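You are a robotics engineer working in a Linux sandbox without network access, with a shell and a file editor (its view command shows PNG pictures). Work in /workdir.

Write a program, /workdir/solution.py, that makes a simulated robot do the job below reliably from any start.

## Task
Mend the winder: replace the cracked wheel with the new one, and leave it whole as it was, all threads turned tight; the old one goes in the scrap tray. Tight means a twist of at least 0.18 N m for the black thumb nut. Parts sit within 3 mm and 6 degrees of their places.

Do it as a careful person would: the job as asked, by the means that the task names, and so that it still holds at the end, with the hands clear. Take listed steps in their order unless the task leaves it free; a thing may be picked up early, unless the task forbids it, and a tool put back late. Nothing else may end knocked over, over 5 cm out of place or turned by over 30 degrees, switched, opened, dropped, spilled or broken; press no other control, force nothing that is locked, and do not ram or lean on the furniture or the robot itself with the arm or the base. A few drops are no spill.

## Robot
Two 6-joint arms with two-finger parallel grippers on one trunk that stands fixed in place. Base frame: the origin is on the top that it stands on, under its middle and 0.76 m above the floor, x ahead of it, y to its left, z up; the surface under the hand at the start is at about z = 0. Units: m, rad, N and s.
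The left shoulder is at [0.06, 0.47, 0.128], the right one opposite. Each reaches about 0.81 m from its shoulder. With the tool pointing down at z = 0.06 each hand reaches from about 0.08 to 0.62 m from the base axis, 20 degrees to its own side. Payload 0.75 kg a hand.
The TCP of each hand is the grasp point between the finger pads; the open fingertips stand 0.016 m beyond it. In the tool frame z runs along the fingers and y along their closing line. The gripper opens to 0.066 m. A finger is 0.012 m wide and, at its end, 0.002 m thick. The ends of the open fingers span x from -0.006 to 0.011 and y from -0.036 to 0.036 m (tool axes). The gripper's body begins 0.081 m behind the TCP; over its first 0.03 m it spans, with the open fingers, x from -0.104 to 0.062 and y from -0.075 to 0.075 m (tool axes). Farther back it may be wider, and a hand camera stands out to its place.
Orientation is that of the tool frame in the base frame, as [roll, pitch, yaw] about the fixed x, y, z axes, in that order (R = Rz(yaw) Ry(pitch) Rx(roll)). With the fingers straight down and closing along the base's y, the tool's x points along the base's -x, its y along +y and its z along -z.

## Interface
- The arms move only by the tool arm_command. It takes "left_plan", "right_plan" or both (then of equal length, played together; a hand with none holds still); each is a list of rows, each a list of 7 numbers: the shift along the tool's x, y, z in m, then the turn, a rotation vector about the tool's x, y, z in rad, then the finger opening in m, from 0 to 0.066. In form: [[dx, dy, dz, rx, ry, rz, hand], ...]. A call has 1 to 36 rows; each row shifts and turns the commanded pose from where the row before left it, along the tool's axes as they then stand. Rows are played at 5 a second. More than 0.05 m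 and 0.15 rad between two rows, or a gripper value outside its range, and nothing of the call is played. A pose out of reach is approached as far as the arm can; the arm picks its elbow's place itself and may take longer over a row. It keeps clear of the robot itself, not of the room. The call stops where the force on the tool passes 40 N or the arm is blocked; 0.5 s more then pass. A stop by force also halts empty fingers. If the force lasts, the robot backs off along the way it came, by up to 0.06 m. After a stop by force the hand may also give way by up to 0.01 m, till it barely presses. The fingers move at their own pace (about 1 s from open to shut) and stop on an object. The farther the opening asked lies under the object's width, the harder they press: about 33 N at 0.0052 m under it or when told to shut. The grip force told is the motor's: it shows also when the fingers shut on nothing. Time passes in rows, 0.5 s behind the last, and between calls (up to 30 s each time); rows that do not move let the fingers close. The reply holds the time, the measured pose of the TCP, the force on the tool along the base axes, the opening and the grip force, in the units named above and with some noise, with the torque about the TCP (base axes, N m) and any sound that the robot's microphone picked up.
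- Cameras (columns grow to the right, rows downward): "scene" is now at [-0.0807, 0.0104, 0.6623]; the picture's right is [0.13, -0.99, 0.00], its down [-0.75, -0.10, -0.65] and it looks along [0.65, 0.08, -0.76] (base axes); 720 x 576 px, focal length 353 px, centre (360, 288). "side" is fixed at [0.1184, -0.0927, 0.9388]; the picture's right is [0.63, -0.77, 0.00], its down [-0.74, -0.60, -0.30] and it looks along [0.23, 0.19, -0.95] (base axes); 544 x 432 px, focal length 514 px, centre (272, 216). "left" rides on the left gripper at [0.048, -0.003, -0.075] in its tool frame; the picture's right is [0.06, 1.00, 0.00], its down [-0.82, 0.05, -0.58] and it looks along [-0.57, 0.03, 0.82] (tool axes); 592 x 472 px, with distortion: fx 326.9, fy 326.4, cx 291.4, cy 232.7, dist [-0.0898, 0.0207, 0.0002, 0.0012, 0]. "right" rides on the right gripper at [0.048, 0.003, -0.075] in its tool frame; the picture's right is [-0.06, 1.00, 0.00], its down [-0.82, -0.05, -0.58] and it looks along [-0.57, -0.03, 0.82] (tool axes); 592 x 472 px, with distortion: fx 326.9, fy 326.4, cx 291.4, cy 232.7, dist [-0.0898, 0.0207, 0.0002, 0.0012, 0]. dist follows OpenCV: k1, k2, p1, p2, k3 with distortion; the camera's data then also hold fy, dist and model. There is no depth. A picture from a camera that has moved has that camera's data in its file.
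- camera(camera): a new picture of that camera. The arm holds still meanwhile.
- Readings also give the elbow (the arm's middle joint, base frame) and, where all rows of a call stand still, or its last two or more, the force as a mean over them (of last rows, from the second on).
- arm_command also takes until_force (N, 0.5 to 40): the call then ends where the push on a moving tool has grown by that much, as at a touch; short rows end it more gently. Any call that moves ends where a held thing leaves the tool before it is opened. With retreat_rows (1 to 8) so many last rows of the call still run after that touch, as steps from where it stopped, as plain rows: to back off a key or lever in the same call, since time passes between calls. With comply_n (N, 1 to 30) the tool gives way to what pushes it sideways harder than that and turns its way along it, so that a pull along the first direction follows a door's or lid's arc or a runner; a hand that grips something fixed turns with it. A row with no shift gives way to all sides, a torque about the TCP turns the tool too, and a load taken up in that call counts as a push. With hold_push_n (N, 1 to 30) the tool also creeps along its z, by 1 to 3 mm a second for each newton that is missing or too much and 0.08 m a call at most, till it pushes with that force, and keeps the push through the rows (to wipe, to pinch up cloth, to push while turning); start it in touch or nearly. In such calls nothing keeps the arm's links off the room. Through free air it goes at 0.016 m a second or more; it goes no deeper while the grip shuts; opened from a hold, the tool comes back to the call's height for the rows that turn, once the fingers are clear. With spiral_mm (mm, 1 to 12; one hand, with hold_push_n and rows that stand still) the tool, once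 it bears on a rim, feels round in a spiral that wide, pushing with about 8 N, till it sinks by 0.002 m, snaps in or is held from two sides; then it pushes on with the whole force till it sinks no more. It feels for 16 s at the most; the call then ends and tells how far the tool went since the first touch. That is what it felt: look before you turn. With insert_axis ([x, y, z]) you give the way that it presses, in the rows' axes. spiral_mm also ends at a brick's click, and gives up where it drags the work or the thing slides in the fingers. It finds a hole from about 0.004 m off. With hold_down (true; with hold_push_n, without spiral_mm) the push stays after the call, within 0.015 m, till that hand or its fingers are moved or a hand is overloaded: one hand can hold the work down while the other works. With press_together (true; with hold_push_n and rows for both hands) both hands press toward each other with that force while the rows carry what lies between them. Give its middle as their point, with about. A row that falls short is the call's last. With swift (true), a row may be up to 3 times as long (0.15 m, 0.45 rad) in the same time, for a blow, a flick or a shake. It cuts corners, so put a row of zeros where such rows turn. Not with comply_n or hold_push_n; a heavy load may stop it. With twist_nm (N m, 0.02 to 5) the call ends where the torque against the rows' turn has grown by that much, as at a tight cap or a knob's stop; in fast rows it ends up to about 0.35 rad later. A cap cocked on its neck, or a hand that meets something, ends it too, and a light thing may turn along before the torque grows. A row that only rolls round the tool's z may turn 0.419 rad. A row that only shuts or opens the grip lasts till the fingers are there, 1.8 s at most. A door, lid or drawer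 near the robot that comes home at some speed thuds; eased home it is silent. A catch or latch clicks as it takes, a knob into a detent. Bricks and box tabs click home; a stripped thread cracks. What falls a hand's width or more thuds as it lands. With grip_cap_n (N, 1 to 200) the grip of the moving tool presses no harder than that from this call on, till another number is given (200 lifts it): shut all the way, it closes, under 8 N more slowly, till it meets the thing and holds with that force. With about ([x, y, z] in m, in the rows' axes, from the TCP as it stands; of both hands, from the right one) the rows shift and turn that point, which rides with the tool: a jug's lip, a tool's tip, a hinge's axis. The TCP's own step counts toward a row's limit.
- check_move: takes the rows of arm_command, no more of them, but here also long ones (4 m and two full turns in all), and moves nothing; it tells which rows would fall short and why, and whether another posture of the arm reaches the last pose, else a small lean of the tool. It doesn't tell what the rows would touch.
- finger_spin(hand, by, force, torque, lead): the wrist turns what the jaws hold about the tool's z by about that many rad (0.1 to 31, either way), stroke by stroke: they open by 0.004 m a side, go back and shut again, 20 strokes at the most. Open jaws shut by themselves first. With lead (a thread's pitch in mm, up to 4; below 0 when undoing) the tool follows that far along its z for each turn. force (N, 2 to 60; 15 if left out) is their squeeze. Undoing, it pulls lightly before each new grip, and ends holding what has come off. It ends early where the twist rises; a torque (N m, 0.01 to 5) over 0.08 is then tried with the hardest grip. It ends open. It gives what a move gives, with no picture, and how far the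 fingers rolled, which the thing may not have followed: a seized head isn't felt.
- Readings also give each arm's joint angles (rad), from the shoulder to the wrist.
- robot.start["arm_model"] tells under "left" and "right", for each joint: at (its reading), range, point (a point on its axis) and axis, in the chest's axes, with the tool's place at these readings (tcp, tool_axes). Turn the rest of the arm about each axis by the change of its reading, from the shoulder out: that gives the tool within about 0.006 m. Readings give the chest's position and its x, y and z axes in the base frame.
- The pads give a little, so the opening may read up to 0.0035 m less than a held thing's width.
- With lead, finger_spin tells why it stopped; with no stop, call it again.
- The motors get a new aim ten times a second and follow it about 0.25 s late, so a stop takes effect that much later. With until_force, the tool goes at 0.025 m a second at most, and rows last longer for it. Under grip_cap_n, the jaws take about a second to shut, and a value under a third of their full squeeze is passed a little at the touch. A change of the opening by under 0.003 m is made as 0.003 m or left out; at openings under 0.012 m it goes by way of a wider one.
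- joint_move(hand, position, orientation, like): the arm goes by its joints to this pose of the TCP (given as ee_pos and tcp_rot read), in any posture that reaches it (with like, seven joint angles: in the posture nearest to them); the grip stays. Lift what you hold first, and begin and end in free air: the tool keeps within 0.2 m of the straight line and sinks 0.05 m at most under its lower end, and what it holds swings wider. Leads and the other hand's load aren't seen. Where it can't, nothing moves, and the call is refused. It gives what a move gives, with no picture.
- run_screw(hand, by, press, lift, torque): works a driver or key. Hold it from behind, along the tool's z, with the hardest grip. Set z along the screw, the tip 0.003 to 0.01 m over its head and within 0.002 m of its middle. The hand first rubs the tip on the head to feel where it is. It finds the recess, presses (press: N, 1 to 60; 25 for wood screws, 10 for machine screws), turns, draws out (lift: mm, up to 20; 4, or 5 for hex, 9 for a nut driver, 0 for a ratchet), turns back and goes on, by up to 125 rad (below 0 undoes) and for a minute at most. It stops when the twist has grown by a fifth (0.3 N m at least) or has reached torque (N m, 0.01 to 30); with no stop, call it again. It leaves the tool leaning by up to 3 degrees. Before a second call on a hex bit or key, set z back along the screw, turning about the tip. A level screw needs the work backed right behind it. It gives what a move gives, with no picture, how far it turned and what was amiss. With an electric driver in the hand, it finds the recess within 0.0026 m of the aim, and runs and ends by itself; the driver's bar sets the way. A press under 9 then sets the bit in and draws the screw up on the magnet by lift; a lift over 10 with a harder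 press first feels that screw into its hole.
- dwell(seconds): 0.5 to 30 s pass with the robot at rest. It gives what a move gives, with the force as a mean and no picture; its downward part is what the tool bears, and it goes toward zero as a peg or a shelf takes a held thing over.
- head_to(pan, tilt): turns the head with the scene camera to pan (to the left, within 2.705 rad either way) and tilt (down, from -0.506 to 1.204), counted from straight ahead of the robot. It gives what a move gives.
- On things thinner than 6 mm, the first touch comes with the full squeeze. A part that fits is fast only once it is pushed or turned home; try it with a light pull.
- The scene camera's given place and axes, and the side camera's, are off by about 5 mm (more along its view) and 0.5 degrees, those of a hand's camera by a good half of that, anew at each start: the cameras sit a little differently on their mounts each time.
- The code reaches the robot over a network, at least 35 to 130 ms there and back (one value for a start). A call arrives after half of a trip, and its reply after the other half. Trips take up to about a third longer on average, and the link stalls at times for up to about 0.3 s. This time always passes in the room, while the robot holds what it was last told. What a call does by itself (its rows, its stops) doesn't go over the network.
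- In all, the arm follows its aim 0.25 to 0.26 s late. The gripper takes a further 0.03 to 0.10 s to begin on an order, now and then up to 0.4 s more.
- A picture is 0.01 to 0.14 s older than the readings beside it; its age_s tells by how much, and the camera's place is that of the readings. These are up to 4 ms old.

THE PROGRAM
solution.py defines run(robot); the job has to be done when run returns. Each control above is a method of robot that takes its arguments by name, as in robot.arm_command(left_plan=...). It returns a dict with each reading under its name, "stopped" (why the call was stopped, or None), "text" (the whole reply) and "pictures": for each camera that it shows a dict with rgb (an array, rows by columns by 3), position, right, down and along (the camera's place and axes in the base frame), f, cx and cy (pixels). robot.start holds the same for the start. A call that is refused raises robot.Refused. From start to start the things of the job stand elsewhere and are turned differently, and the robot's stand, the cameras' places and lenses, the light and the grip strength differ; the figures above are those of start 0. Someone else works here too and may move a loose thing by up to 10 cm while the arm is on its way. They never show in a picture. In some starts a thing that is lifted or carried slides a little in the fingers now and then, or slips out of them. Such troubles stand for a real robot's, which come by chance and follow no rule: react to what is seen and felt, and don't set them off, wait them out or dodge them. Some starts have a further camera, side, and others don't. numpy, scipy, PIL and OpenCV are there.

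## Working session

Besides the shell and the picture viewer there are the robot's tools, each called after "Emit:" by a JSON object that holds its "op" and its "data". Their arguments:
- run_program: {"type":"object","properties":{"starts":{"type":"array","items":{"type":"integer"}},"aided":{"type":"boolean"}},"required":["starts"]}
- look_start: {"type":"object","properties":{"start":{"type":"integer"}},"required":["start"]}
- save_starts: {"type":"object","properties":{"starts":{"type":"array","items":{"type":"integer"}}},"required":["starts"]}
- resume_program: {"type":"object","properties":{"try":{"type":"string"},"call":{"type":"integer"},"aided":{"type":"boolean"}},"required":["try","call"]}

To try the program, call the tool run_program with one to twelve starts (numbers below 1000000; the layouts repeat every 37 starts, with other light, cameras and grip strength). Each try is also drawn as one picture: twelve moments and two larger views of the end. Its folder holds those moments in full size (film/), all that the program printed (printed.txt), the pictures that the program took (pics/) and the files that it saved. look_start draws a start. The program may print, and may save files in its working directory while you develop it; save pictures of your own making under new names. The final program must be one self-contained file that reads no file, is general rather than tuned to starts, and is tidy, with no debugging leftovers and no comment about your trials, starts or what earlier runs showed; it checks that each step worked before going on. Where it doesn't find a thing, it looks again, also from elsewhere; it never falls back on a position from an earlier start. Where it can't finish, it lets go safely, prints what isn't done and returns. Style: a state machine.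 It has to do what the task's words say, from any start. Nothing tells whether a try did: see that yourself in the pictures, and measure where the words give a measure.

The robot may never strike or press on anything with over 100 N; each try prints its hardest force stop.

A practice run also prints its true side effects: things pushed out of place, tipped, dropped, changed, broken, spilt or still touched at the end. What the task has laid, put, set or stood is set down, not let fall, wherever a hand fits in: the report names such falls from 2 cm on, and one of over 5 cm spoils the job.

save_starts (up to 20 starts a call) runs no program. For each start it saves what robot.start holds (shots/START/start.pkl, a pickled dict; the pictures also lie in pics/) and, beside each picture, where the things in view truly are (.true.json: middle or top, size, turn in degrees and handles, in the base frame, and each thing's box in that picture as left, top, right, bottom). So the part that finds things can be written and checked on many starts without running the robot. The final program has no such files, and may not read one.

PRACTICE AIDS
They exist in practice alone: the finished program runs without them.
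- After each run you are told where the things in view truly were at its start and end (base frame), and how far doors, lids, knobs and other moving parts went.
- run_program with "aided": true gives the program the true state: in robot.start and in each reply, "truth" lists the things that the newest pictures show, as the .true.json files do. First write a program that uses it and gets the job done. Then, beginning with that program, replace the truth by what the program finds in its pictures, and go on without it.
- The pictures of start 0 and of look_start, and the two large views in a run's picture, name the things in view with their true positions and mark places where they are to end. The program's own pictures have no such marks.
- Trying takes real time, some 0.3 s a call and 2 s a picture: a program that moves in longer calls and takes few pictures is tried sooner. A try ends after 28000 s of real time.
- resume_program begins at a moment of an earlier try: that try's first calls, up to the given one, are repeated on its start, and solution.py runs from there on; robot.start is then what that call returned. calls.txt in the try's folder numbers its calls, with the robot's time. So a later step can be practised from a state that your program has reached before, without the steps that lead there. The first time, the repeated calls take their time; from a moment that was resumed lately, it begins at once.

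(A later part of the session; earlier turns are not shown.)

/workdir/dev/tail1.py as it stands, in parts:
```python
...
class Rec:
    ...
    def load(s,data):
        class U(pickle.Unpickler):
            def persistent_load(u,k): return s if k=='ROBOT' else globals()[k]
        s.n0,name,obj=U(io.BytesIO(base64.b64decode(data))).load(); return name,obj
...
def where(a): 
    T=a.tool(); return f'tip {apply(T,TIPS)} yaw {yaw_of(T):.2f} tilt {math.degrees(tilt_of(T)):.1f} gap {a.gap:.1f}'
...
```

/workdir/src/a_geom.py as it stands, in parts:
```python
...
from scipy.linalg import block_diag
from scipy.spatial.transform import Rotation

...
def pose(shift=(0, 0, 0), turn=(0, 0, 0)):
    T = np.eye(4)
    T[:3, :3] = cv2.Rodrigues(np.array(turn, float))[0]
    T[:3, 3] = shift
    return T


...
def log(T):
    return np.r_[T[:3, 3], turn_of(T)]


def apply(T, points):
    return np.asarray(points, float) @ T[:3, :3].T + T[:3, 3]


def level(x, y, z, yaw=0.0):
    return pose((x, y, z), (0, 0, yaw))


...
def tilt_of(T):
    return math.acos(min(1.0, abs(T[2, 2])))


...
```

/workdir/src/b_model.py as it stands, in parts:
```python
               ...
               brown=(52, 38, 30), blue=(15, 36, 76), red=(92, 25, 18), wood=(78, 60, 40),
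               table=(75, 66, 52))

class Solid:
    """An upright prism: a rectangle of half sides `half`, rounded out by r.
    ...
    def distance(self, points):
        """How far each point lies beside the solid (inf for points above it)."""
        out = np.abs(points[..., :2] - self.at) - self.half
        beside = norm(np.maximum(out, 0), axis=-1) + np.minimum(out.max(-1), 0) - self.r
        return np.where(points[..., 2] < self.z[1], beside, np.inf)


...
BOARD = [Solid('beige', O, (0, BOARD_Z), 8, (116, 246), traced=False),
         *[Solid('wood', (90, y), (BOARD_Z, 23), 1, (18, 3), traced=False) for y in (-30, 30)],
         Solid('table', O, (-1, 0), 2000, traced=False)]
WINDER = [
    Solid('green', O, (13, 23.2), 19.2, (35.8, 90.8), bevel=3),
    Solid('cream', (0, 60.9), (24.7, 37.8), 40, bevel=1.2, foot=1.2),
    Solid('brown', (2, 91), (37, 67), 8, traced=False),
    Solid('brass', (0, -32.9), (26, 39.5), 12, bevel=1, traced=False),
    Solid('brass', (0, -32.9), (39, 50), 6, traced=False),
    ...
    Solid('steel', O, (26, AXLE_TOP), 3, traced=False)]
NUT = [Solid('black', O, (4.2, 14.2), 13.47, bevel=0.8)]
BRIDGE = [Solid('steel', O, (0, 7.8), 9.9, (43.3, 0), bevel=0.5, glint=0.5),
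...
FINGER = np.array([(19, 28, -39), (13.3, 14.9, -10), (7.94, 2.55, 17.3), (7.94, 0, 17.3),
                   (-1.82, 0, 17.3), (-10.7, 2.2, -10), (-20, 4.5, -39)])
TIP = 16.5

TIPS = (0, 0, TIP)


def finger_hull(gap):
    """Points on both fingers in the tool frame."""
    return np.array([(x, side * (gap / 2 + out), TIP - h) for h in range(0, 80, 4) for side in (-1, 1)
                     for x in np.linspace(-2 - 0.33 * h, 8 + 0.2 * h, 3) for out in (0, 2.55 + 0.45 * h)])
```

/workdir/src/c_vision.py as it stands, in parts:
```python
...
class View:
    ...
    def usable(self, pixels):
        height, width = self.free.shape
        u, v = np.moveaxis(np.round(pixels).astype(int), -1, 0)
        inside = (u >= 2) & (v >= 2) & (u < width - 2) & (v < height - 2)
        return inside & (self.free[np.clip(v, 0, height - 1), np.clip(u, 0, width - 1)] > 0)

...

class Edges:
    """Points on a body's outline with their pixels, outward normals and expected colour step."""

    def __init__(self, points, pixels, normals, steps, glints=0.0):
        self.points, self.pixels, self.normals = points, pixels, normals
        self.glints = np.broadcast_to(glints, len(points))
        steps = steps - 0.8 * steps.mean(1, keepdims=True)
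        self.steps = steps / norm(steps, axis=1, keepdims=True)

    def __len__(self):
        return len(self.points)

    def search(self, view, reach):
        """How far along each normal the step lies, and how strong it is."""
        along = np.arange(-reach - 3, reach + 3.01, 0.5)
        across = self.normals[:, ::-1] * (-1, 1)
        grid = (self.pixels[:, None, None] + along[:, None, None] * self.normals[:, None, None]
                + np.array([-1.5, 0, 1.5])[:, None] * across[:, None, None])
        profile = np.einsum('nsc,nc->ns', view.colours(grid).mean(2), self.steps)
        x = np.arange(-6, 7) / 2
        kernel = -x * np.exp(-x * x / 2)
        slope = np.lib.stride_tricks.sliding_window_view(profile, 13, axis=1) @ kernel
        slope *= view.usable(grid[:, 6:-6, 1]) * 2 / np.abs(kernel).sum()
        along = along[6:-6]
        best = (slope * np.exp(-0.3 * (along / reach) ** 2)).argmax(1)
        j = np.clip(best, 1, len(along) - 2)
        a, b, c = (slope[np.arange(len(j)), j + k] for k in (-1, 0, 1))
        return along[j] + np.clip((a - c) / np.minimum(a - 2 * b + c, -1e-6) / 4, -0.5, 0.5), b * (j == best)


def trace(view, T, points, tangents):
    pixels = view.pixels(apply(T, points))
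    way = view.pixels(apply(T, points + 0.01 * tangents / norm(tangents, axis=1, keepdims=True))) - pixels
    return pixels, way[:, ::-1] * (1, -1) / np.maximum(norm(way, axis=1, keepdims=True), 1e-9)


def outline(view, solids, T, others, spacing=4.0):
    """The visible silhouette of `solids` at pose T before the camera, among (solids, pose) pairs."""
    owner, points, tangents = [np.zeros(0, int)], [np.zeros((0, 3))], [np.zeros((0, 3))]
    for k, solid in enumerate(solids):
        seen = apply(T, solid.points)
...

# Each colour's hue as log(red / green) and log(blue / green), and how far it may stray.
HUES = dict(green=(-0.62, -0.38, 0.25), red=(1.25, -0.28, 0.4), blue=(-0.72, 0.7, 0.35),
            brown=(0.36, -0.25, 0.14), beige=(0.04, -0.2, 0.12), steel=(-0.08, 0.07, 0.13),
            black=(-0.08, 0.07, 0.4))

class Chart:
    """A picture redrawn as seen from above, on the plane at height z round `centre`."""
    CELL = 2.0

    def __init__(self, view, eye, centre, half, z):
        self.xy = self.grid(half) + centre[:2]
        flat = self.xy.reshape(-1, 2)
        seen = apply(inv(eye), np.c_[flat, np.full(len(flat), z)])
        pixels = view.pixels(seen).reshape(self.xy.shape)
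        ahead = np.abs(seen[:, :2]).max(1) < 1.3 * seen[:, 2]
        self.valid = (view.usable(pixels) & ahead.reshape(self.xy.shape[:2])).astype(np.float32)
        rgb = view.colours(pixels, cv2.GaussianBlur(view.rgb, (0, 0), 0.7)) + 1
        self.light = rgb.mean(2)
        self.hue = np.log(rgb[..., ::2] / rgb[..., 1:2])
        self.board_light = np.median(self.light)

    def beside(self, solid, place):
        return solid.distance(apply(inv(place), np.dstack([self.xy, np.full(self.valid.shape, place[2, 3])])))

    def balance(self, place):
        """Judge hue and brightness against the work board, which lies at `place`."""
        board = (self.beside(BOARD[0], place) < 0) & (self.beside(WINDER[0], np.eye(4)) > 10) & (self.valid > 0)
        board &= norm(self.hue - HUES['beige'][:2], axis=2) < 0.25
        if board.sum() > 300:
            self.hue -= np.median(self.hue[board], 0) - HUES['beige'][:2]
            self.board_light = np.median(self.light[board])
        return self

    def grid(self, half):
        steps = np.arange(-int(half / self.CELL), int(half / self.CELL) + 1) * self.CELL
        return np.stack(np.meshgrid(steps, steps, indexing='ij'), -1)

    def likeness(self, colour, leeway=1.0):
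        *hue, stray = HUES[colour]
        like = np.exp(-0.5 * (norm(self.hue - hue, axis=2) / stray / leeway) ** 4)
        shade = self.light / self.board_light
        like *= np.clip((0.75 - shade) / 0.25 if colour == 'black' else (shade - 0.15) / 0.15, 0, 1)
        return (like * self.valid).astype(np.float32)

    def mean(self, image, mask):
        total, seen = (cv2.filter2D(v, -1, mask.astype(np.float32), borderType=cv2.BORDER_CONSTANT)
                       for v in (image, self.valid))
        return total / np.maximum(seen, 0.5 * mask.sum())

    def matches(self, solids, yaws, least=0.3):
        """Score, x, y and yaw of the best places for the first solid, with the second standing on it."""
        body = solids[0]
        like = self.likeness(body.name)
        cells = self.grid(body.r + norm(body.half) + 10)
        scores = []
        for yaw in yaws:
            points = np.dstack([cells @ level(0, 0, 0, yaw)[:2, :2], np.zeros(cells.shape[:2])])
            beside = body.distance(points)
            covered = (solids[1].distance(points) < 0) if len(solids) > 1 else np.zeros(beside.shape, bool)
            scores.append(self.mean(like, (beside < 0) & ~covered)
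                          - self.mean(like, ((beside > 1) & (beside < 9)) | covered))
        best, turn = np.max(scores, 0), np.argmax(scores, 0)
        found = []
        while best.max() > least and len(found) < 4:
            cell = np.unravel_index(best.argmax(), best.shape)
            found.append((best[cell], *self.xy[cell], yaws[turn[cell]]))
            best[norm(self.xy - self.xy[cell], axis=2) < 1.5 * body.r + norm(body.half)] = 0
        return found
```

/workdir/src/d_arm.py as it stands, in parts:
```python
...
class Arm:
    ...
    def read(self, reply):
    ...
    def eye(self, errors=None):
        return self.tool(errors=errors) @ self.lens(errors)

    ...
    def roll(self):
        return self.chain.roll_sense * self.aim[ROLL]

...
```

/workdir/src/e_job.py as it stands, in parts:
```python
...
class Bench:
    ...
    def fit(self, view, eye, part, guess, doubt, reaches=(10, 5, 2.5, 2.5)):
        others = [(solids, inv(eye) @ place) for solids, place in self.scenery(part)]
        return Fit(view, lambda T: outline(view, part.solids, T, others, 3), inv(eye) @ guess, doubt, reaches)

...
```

View /workdir/dev/a.png

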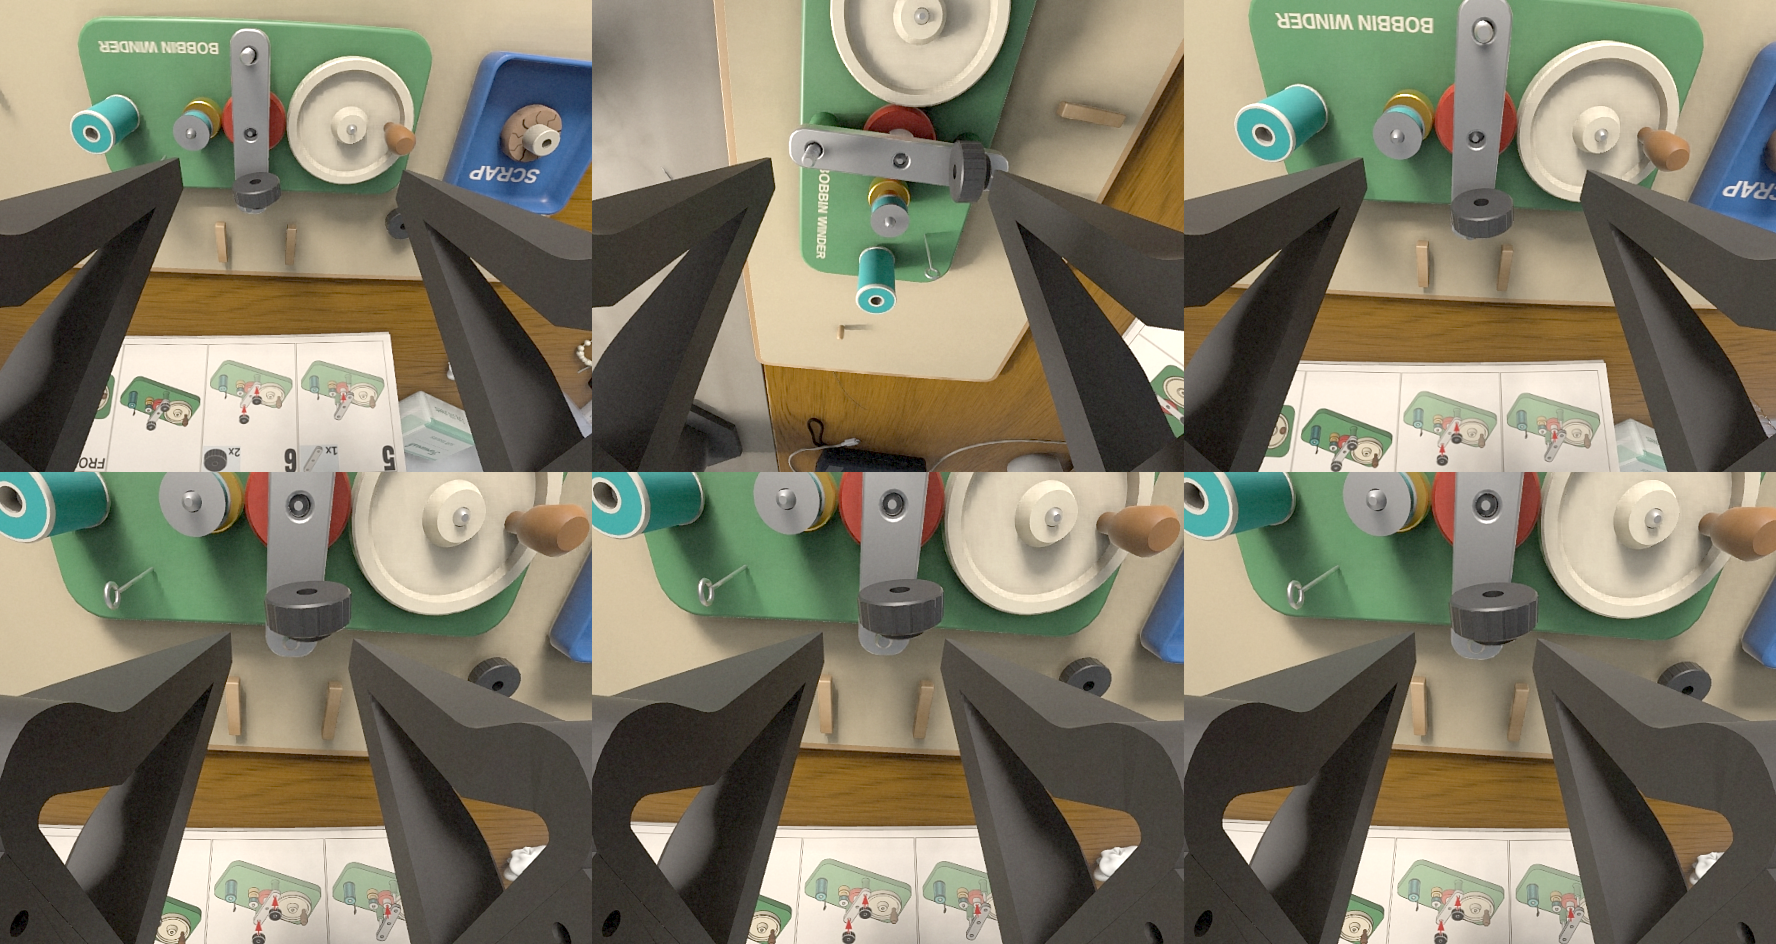

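```bash
cd /workdir; rm -rf dev/src_v3; cp -r src dev/src_v3; cp dev/tail1.py dev/tail1_v3.py; python3 - <<'E'
s=open('src/c_vision.py').read()
a=s.index('class Edges:'); b=s.index("# Each colour's hue")
new='''class Edges:
    """Points on a body's outline in a view, with their pixels, outward normals and expected colour step.

    `frame` takes the poses of the body into the camera's frame.
    """

    def __init__(self, view, frame, points, pixels, normals, steps, glints=0.0):
        self.view, self.frame, self.points, self.pixels, self.normals = view, frame, points, pixels, normals
        self.glints = np.broadcast_to(glints, len(points))
        steps = steps - 0.8 * steps.mean(1, keepdims=True)
        self.steps = steps / norm(steps, axis=1, keepdims=True)

    def __len__(self):
        return len(self.points)

    def search(self, reach):
        """How far along each normal the step lies, and how strong it is."""
        along = np.arange(-reach - 3, reach + 3.01, 0.5)
        across = self.normals[:, ::-1] * (-1, 1)
        grid = (self.pixels[:, None, None] + along[:, None, None] * self.normals[:, None, None]
                + np.array([-1.5, 0, 1.5])[:, None] * across[:, None, None])
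        profile = np.einsum('nsc,nc->ns', self.view.colours(grid).mean(2), self.steps)
        x = np.arange(-6, 7) / 2
        kernel = -x * np.exp(-x * x / 2)
        slope = np.lib.stride_tricks.sliding_window_view(profile, 13, axis=1) @ kernel
        slope *= self.view.usable(grid[:, 6:-6, 1]) * 2 / np.abs(kernel).sum()
        along = along[6:-6]
        best = (slope * np.exp(-0.3 * (along / reach) ** 2)).argmax(1)
        j = np.clip(best, 1, len(along) - 2)
        a, b, c = (slope[np.arange(len(j)), j + k] for k in (-1, 0, 1))
        return along[j] + np.clip((a - c) / np.minimum(a - 2 * b + c, -1e-6) / 4, -0.5, 0.5), b * (j == best)

    def moved(self, T):
        """How far each point moves along its normal with the body at pose T, and the Jacobian of that."""
        T = self.frame @ T
        seen = apply(T, self.points)
        pixels = self.view.pixels(seen)
        slope = np.stack([((self.view.pixels(seen + 0.01 * axis) - pixels) * self.normals).sum(1) / 0.01
                          for axis in np.eye(3)], 1) @ T[:3, :3]
        return np.c_[((pixels - self.pixels) * self.normals).sum(1), slope, np.cross(self.points, slope), self.glints]


def trace(view, T, points, tangents):
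    pixels = view.pixels(apply(T, points))
    way = view.pixels(apply(T, points + 0.01 * tangents / norm(tangents, axis=1, keepdims=True))) - pixels
    return pixels, way[:, ::-1] * (1, -1) / np.maximum(norm(way, axis=1, keepdims=True), 1e-9)


def outline(view, eye, solids, place, others, spacing):
    """The silhouette of `solids` at `place` that a camera at `eye` sees among (solids, place) pairs."""
    T = inv(eye) @ place
    owner, points, tangents = [np.zeros(0, int)], [np.zeros((0, 3))], [np.zeros((0, 3))]
    for k, solid in enumerate(solids):
        seen = apply(T, solid.points)
        if not solid.traced or seen[:, 2].min() < 10:
            continue
        flat = seen[:, :2] / seen[:, 2:] * view.f
        a = cv2.convexHull(flat.astype(np.float32), returnPoints=False)[:, 0]
        b = np.roll(a, -1)
        length = np.r_[0, np.cumsum(norm(flat[b] - flat[a], axis=1))]
        count = int(np.clip(length[-1] / spacing, 12, 400))
        at = (np.arange(count) + 0.5) * length[-1] / count
        i = np.searchsorted(length, at) - 1
        way = solid.points[b[i]] - solid.points[a[i]]
        owner.append(np.full(count, k))
        points.append(solid.points[a[i]] + way * ((at - length[i]) / np.diff(length)[i])[:, None])
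        tangents.append(way)
    owner, points, tangents = np.hstack(owner), np.vstack(points), np.vstack(tangents)
    pixels, normals = trace(view, T, points, tangents)
    seen = apply(T, points)
    keep = (view.usable(pixels + 3 * normals) & view.usable(pixels - 3 * normals)
            & (np.abs(seen[:, :2]).max(1) < 1.3 * seen[:, 2]))
    owner, points, pixels, normals, depth = (v[keep] for v in (owner, points, pixels, normals, seen[:, 2]))
    n = np.arange(len(owner))
    rays = view.rays(np.vstack([pixels - 2 * normals, pixels + 3 * normals]))
    hits, colours = [], []
    for group, at in [(solids, place), *others]:
        camera = inv(at) @ eye
        hits += [solid.depth(camera[:3, 3], rays @ camera[:3, :3].T) for solid in group]
        colours += [solid.colour for solid in group]
    hits = np.array(hits)
    hits[owner, n] = np.minimum(hits[owner, n], depth + 0.5)
    hits[owner, n + len(n)] = np.inf
    inner, outer = hits.argmin(0).reshape(2, -1)
    behind = hits.min(0)[len(n):]
    steps = np.array(colours, float)[inner] - np.array(colours, float)[outer]
    keep = (inner == owner) & np.isfinite(behind) & (behind > depth - 2.5) & (np.abs(steps).max(1) > 15)
    glints = np.array([solid.glint for solid in solids])[owner] * view.f[0] / depth
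    return Edges(view, inv(eye), *(v[keep] for v in (points, pixels, normals, steps, glints)))


def finger_edges(view, T, gap):
    """The outline of the fingers, with the tool at pose T before the camera."""
    points, tangents = [], []
    for side in (1, -1):
        rim = (FINGER + (0, gap / 2, 0)) * (1, side, 1)
        for k, first, count in ((1, 0.3, 20), (3, 0.2, 8), (4, 0.1, 14)):
            way = rim[k + 1] - rim[k]
            points.append(rim[k] + np.linspace(first, 0.85, count)[:, None] * way)
            tangents.append(np.tile(-side * way, (count, 1)))
    points = np.vstack(points)
    return Edges(view, np.eye(4), points, *trace(view, T, points, np.vstack(tangents)), -np.ones((len(points), 3)))


class Fit:
    """A body's pose, drawn from a guess onto the edges in one or more pictures.

    `count` of the `total` points of its outlines were found there, which is their `share`.
    """

    def __init__(self, outlines, guess, doubt, reaches, start=None):
        self.pose, self.doubt = guess if start is None else start, doubt
        prior, glint = block_diag(inv(doubt), 1), 0.0
        for reach in reaches:
            self.edges = [edges for edges in outlines(self.pose) if len(edges)]
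            self.total, self.count, self.share = sum(map(len, self.edges)), 0, 0.0
            if self.total < 10:
                return
            offset, strength = np.hstack([edges.search(reach) for edges in self.edges])
            trust = np.clip(strength / 6, 0, 1) ** 2 * (strength > 2) / 1.5 ** 2
            for k in range(6):
                moved = np.vstack([edges.moved(self.pose) for edges in self.edges])
                J = moved[:, 1:]
                miss = offset - moved[:, 0] - glint * J[:, 6]
                weight = trust / (1 + (miss / max(0.8, reach * 0.65 ** k)) ** 2) ** 2
                left = inv(J.T @ (J * weight[:, None]) + prior)
                step = left @ (J.T @ (weight * miss) + prior @ np.r_[log(inv(self.pose) @ guess), -glint])
                self.pose, self.doubt, glint = self.pose @ pose(step[:3], step[3:6]), left[:6, :6], glint + step[6]
            self.good = (np.abs(miss) < 1.2) & (strength > 2)
            self.count, self.share = int(self.good.sum()), self.good.mean()


def best_fit(fits):
    return max(fits, key=lambda fit: fit.count)


def rough_poses(edges, guess, doubt, count=4):
    """The poses round `guess` that lay its edges best onto the picture, from a coarse search."""
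    if len(edges) < 10:
        return [guess]
    view, root = edges.view, np.linalg.cholesky(doubt)
    moves = np.stack([view.pixels(apply(edges.frame @ guess @ pose(way[:3], way[3:]), edges.points)) - edges.pixels
                      for way in root.T / 1000], -1) * 1000
    _, sizes, ways = np.linalg.svd(moves.reshape(-1, 6) / math.sqrt(len(edges)), full_matrices=False)
    steps = [np.arange(-n, n + 1) * 5.0 for n in np.minimum(0.7 * sizes[:3], (20, 20, 8)).astype(int)]
    cells = np.stack(np.meshgrid(*steps), -1).reshape(-1, 3)
    draws = cells / sizes[:3] @ ways[:3]
    soft = cv2.GaussianBlur(view.rgb, (0, 0), 2.5)
    inner, outer = ((edges.pixels + k * edges.normals)[:, None] + draws @ moves.transpose(0, 2, 1) for k in (-5, 5))
    score = np.einsum('nsc,nc->ns', view.colours(inner, soft) - view.colours(outer, soft), edges.steps)
    score = (np.clip(score, -15, 15) * view.usable(inner) * view.usable(outer)).sum(0)
    poses = []
    for _ in range(count):
        best = score.argmax()
        poses.append(guess @ pose(*np.split(root @ draws[best], 2)))
        score[norm(cells - cells[best], axis=1) < 12] = -np.inf
    return poses


'''
s=s[:a]+new+s[b:]
a=s.index('class Chart:')
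s=s[:a]+'''class Chart:
    """A picture redrawn as seen from above round `centre`, on the plane at height z or on a stack of them."""
    CELL = 2.0

    def __init__(self, view, eye, centre, half, z):
        self.xy = self.grid(half) + centre[:2]
        self.cells = np.stack(np.broadcast_arrays(*self.xy.transpose(2, 0, 1), np.array(z)[..., None, None]), -1)
        seen = apply(inv(eye), self.cells)
        pixels = view.pixels(seen.reshape(-1, 3)).reshape(seen[..., :2].shape)
        self.valid = (view.usable(pixels) & (np.abs(seen[..., :2]).max(-1) < 1.3 * seen[..., 2])).astype(np.float32)
        rgb = view.colours(pixels, cv2.GaussianBlur(view.rgb, (0, 0), 0.7)) + 1
        self.light = rgb.mean(-1)
        self.hue = np.log(rgb[..., ::2] / rgb[..., 1:2])
        self.board_light = np.median(self.light)

    def beside(self, solid, place):
        return solid.distance(apply(inv(place), np.dstack([self.xy, np.zeros(self.xy.shape[:2])])))

    def balance(self, place):
        """Judge hue and brightness against the work board, which lies at `place`."""
        board = (self.beside(BOARD[0], place) < 0) & (self.beside(WINDER[0], np.eye(4)) > 10) & (self.valid > 0)
        board &= norm(self.hue - HUES['beige'][:2], axis=-1) < 0.25
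        if board.sum() > 300:
            self.hue -= np.median(self.hue[board], 0) - HUES['beige'][:2]
            self.board_light = np.median(self.light[board])
        return self

    def grid(self, half):
        steps = np.arange(-int(half / self.CELL), int(half / self.CELL) + 1) * self.CELL
        return np.stack(np.meshgrid(steps, steps, indexing='ij'), -1)

    def likeness(self, colour, leeway=1.0):
        *hue, stray = HUES[colour]
        like = np.exp(-0.5 * (norm(self.hue - hue, axis=-1) / stray / leeway) ** 4)
        shade = self.light / self.board_light
        like *= np.clip((0.75 - shade) / 0.25 if colour == 'black' else (shade - 0.15) / 0.15, 0, 1)
        return (like * self.valid).astype(np.float32)

    def mean(self, image, mask):
        total, seen = (cv2.filter2D(v, -1, mask.astype(np.float32), borderType=cv2.BORDER_CONSTANT)
                       for v in (image, self.valid))
        return total / np.maximum(seen, 0.5 * mask.sum())

    def matches(self, solids, yaws, least=0.3):
        """The x, y and yaw of the best places for the first solid, with the second standing on it."""
        body = solids[0]
        like = self.likeness(body.name)
        cells = self.grid(body.r + norm(body.half) + 10)
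        scores = []
        for yaw in yaws:
            points = np.dstack([cells @ level(0, 0, 0, yaw)[:2, :2], np.full(cells.shape[:2], body.z[1] - 0.01)])
            beside = body.distance(points)
            covered = np.any([solid.distance(points) < 0 for solid in solids[1:2]], 0)
            scores.append(self.mean(like, (beside < 0) & ~covered)
                          - self.mean(like, ((beside > 1) & (beside < 9)) | covered))
        best, turn = np.max(scores, 0), np.argmax(scores, 0)
        found = []
        while best.max() > least and len(found) < 6:
            cell = np.unravel_index(best.argmax(), best.shape)
            found.append((*self.xy[cell], yaws[turn[cell]]))
            best[norm(self.xy - self.xy[cell], axis=2) < 1.5 * body.r + norm(body.half)] = 0
        return found


def carve(charts, body, attitudes):
    """The poses in which `body` best fills the space that has its colour in all these stacks of charts."""
    like = (sum(chart.likeness(body.name) for chart in charts) / np.maximum(sum(c.valid for c in charts), 2)) ** 2
    like = np.pad(gaussian_filter(like, 0.7), 34)
    middle = np.array([0, 0, np.mean(body.z)])
    points = np.random.default_rng(0).uniform(-1, 1, (3000, 3)) * (body.box[1] - middle + 8)
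    out = np.maximum(body.distance(points * (1, 1, 0)), np.abs(points[:, 2]) - np.ptp(body.z) / 2)
    inner, outer = points[out < 0][:100], points[(out > 3) & (out < 8)][:100]
    peaks = (gaussian_filter(like, 2) - gaussian_filter(like, 7))[34:-34, 34:-34, 34:-34]
    cells = np.argwhere(np.indices(peaks.shape).sum(0) % 3 == 0)
    cells = cells[np.argsort(-peaks[tuple(cells.T)])[:3000]]
    strides = np.array(like.strides) // like.itemsize

    def filled(T, points):
        offsets = np.round(apply(T, points) / Chart.CELL).astype(int) @ strides[[1, 2, 0]]
        return like.ravel()[((cells + 34) @ strides)[:, None] + offsets].mean(1)

    scores = np.array([filled(T, inner) - filled(T, outer) for T in attitudes])
    centres, poses = charts[0].cells[tuple(cells.T)], []
    for _ in range(3):
        here = norm(centres - centres[scores.max(0).argmax()], axis=1) < body.box[1, 0]
        near = np.where(here, scores, -np.inf)
        poses += [pose(centres[near[k].argmax()]) @ attitudes[k] @ pose(-middle) for k in np.argsort(-near.max(1))[:3]]
        scores[:, here] = -1
    return poses
'''
open('src/c_vision.py','w').write(s)
def sub(f,a,b):
    s=open(f).read(); assert s.count(a)==1,(f,a,s.count(a)); open(f,'w').write(s.replace(a,b))
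sub('src/a_geom.py','from scipy.spatial','from scipy.ndimage import gaussian_filter\nfrom scipy.spatial')
sub('src/a_geom.py','''    return math.acos(min(1.0, abs(T[2, 2])))''','''    return math.acos(np.clip(T[2, 2], -1, 1))''')
f='src/b_model.py'
sub(f,"NUT = [Solid('black', O, (4.2, 14.2), 13.47, bevel=0.8)]","""NUT = [Solid('black', O, (4.2, 14.2), 13.47, bevel=0.8), Solid('black', O, (0, 4.2), 7.5),
       *[Solid('hole', O, z, 3.3) for z in ((-0.1, 0), (14.2, 14.3))]]""")
sub(f,"table=(75, 66, 52))","table=(75, 66, 52), hole=(8, 8, 8))")
s=open(f).read(); a=s.index('TIP = 16.5')
s=s[:a]+'''TIP = 16.5
TIPS = (0, 0, TIP)


def hand_hull(gap):
    """Points on both fingers and on the gripper's body, with a margin, in the tool frame."""
    fingers = [(x, side * (gap / 2 + out), TIP - h) for h in range(0, 80, 4) for side in (-1, 1)
               for x in np.linspace(-2 - 0.33 * h, 8 + 0.2 * h, 3) for out in (0, 2.55 + 0.45 * h)]
    body = [(x, y, z) for y in np.linspace(-75, 75, 11)
            for x, z in [(x, -74) for x in np.linspace(-108, 66, 12)] + [(-108, -95), (66, -95), (66, -115)]]
    return np.array(fingers + body)
'''
open(f,'w').write(s)
E
python3 - <<'E'
import pickle,numpy as np
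st,_,_=pickle.load(open('/workdir/runs/020_start32/log.pkl','rb')); print(np.round(st['arm_model']['left']['range'],2).tolist())
E
grep -n "tilt_of" /workdir/src/*.py
```

```text
[[-3.05, 3.05], [-1.82, 1.22], [0.0, 0.0], [0.03, 3.11], [-3.05, 3.05], [-1.83, 2.2], [-3.05, 3.05]]
/workdir/src/a_geom.py:53:def tilt_of(T):
```

```bash
cd /workdir; ls; ls src dev; wc -l src/*.py dev/src_v3/*.py; cat src/a_geom.py
```

```text
dev
pics
runs
shots
solution.py
src
start0
dev:
a.png
an1.py
an2.py
an3.py
an4.py
an5.py
an6.py
b.png
ba.py
calls.py
common.py
e1.py
e10.py
e11.py
e2.py
e3.py
e4.py
e5.py
e6.py
e7.py
e8.py
e9.py
fake.py
fing.py
fits.pkl
follow.pkl
followJ.pkl
grid.py
lib0.py
look0.py
m1.png
mk.sh
mk1.sh
mont.py
odd.py
par.json
rises.py
rp.py
src_v1
src_v2
src_v3
t1.py
t10.py
t11.py
t12.py
t13.py
t2.py
t3.py
t4.py
t5.py
t6.py
t7.py
t8.py
t9.py
tab.py
tail0.py
tail1.py
tail1_v3.py
vis.py

src:
a_geom.py
b_model.py
c_vision.py
d_arm.py
e_job.py
    71 src/a_geom.py
    89 src/b_model.py
   308 src/c_vision.py
   341 src/d_arm.py
   611 src/e_job.py
    70 dev/src_v3/a_geom.py
    86 dev/src_v3/b_model.py
   265 dev/src_v3/c_vision.py
   341 dev/src_v3/d_arm.py
   611 dev/src_v3/e_job.py
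  2793 total
"""Replace the cracked wheel of the bobbin winder.

Lengths are millimetres. Places are kept in the winder's frame: the origin lies on the table
under the wheel's axle, x runs along the bridge, y toward the crank wheel and z up.
"""
import math

import cv2
import numpy as np
from numpy.linalg import inv, norm
from scipy.linalg import block_diag
from scipy.ndimage import gaussian_filter
from scipy.spatial.transform import Rotation


class Trouble(Exception):
    """A step did not work."""


# ---------------------------------------------------------------- poses

def pose(shift=(0, 0, 0), turn=(0, 0, 0)):
    T = np.eye(4)
    T[:3, :3] = cv2.Rodrigues(np.array(turn, float))[0]
    T[:3, 3] = shift
    return T


def turn_of(T):
    return Rotation.from_matrix(T[:3, :3]).as_rotvec()


def log(T):
    return np.r_[T[:3, 3], turn_of(T)]


def apply(T, points):
    return np.asarray(points, float) @ T[:3, :3].T + T[:3, 3]


def level(x, y, z, yaw=0.0):
    return pose((x, y, z), (0, 0, yaw))


def raised(T, by):
    return level(0, 0, by) @ T


def yaw_of(T):
    return math.atan2(-T[0, 1], T[1, 1])


def tilt_of(T):
    return math.acos(np.clip(T[2, 2], -1, 1))


def wrap(angle, period=2 * math.pi):
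    return (angle + period / 2) % period - period / 2


def nearest_rotation(columns):
    U, _, V = np.linalg.svd(np.array(columns, float).T)
    return U @ V


def spread(*sigmas):
    return np.diag(np.hstack(sigmas).astype(float) ** 2)


DOWN = np.diag([-1.0, 1.0, -1.0, 1.0])
```

```bash
cd /workdir; cat src/b_model.py
```

```text
# ---------------------------------------------------------------- shapes

COLOURS = dict(green=(39, 74, 47), beige=(88, 86, 69), cream=(114, 115, 101), steel=(72, 78, 84),
               brass=(80, 58, 12), teal=(17, 78, 84), white=(140, 146, 146), black=(27, 29, 31),
               brown=(52, 38, 30), blue=(15, 36, 76), red=(92, 25, 18), wood=(78, 60, 40),
               table=(75, 66, 52), hole=(8, 8, 8))


class Solid:
    """An upright prism: a rectangle of half sides `half`, rounded out by r.

    `glint` is how far a shining rim may shift its outline in a picture.
    """

    def __init__(self, colour, at, z, r, half=(0, 0), bevel=0.0, foot=0.0, glint=0.0, traced=True):
        self.name, self.colour, self.glint, self.traced = colour, COLOURS[colour], glint, traced
        self.at, self.z, self.r, self.half = at, z, r, half
        self.box = np.c_[at + np.outer((-1, 1), np.add(half, r)), z]
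        angle = (np.arange(64) + 0.5) * math.pi / 32
        ring = np.c_[np.cos(angle), np.sin(angle)]
        rings = ((z[0], r - foot), (z[0] + foot, r), (z[1] - bevel, r), (z[1], r - bevel))
        self.points = np.vstack([np.c_[at + np.sign(ring) * half + radius * ring, np.full(64, h)]
                                 for h, radius in rings])

    def depth(self, origin, rays):
        """Where each ray first meets the solid (inf where it misses)."""
        ends = (self.box[:, None] - origin) / np.where(rays == 0, 1e-9, rays)
        near, far = ends.min(0).max(1), ends.max(0).min(1)
        t = np.linspace(near, far, 9)
        x, y = (np.maximum(np.abs(origin[i] + t * rays[:, i] - self.at[i]) - self.half[i], 0)
                for i in (0, 1))
        return np.where((x * x + y * y < self.r ** 2) & (t > 0) & (near < far), t, np.inf).min(0)

    def distance(self, points):
        """How far each point lies beside the solid (inf for points above it)."""
        out = np.abs(points[..., :2] - self.at) - self.half
        beside = norm(np.maximum(out, 0), axis=-1) + np.minimum(out.max(-1), 0) - self.r
        return np.where(points[..., 2] < self.z[1], beside, np.inf)


O = (0, 0)
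BOARD_Z = 9.0
STUD_X, STUD_TOP, AXLE_TOP = 41.0, 73.0, 59.0
BOARD = [Solid('beige', O, (0, BOARD_Z), 8, (116, 246), traced=False),
         *[Solid('wood', (90, y), (BOARD_Z, 23), 1, (18, 3), traced=False) for y in (-30, 30)],
         Solid('table', O, (-1, 0), 2000, traced=False)]
WINDER = [
    Solid('green', O, (13, 23.2), 19.2, (35.8, 90.8), bevel=3),
    Solid('cream', (0, 60.9), (24.7, 37.8), 40, bevel=1.2, foot=1.2),
    Solid('brown', (2, 91), (37, 67), 8, traced=False),
    Solid('brass', (0, -32.9), (26, 39.5), 12, bevel=1, traced=False),
    Solid('brass', (0, -32.9), (39, 50), 6, traced=False),
    Solid('teal', (0, -32.9), (50, 60.5), 10, traced=False),
    Solid('steel', (0, -32.9), (61, 62), 10.15),
    Solid('teal', (0, -88), (26, 64), 12.4, traced=False),
    Solid('white', (0, -88), (64.2, 65.75), 12.45),
    Solid('teal', (0, -88), (65.75, 65.85), 11),
    Solid('white', (0, -88), (65.85, 65.95), 4.9),
    *[Solid('green', (x, 0), (23, 52), 7, traced=False) for x in (-STUD_X, STUD_X)],
    *[Solid('steel', (x, 0), (52, STUD_TOP), 3, traced=False) for x in (-STUD_X, STUD_X)],
    Solid('brass', O, (23, 26), 7, traced=False),
    Solid('steel', O, (26, AXLE_TOP), 3, traced=False)]
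NUT = [Solid('black', O, (4.2, 14.2), 13.47, bevel=0.8), Solid('black', O, (0, 4.2), 7.5),
       *[Solid('hole', O, z, 3.3) for z in ((-0.1, 0), (14.2, 14.3))]]
BRIDGE = [Solid('steel', O, (0, 7.8), 9.9, (43.3, 0), bevel=0.5, glint=0.5),
          *[Solid('black', (x, 0), (7.8, 7.9), 4) for x in (-STUD_X, 0, STUD_X)]]
TRAY = [Solid('blue', O, (0, 22), 8, (47, 42))]


def wheel(colour):
    return [Solid(colour, O, (0, 11), 20, bevel=2, foot=2), Solid('white', O, (11, 25), 9, bevel=0.5),
            Solid('black', O, (25, 25.1), 3.1)]


# One finger's outline toward the hand camera, in the tool frame, from the pad's plane outward.
FINGER = np.array([(19, 28, -39), (13.3, 14.9, -10), (7.94, 2.55, 17.3), (7.94, 0, 17.3),
                   (-1.82, 0, 17.3), (-10.7, 2.2, -10), (-20, 4.5, -39)])
TIP = 16.5
TIPS = (0, 0, TIP)


def hand_hull(gap):
    """Points on both fingers and on the gripper's body, with a margin, in the tool frame."""
    fingers = [(x, side * (gap / 2 + out), TIP - h) for h in range(0, 80, 4) for side in (-1, 1)
               for x in np.linspace(-2 - 0.33 * h, 8 + 0.2 * h, 3) for out in (0, 2.55 + 0.45 * h)]
    body = [(x, y, z) for y in np.linspace(-75, 75, 11)
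            for x, z in [(x, -74) for x in np.linspace(-108, 66, 12)] + [(-108, -95), (66, -95), (66, -115)]]
    return np.array(fingers + body)
```

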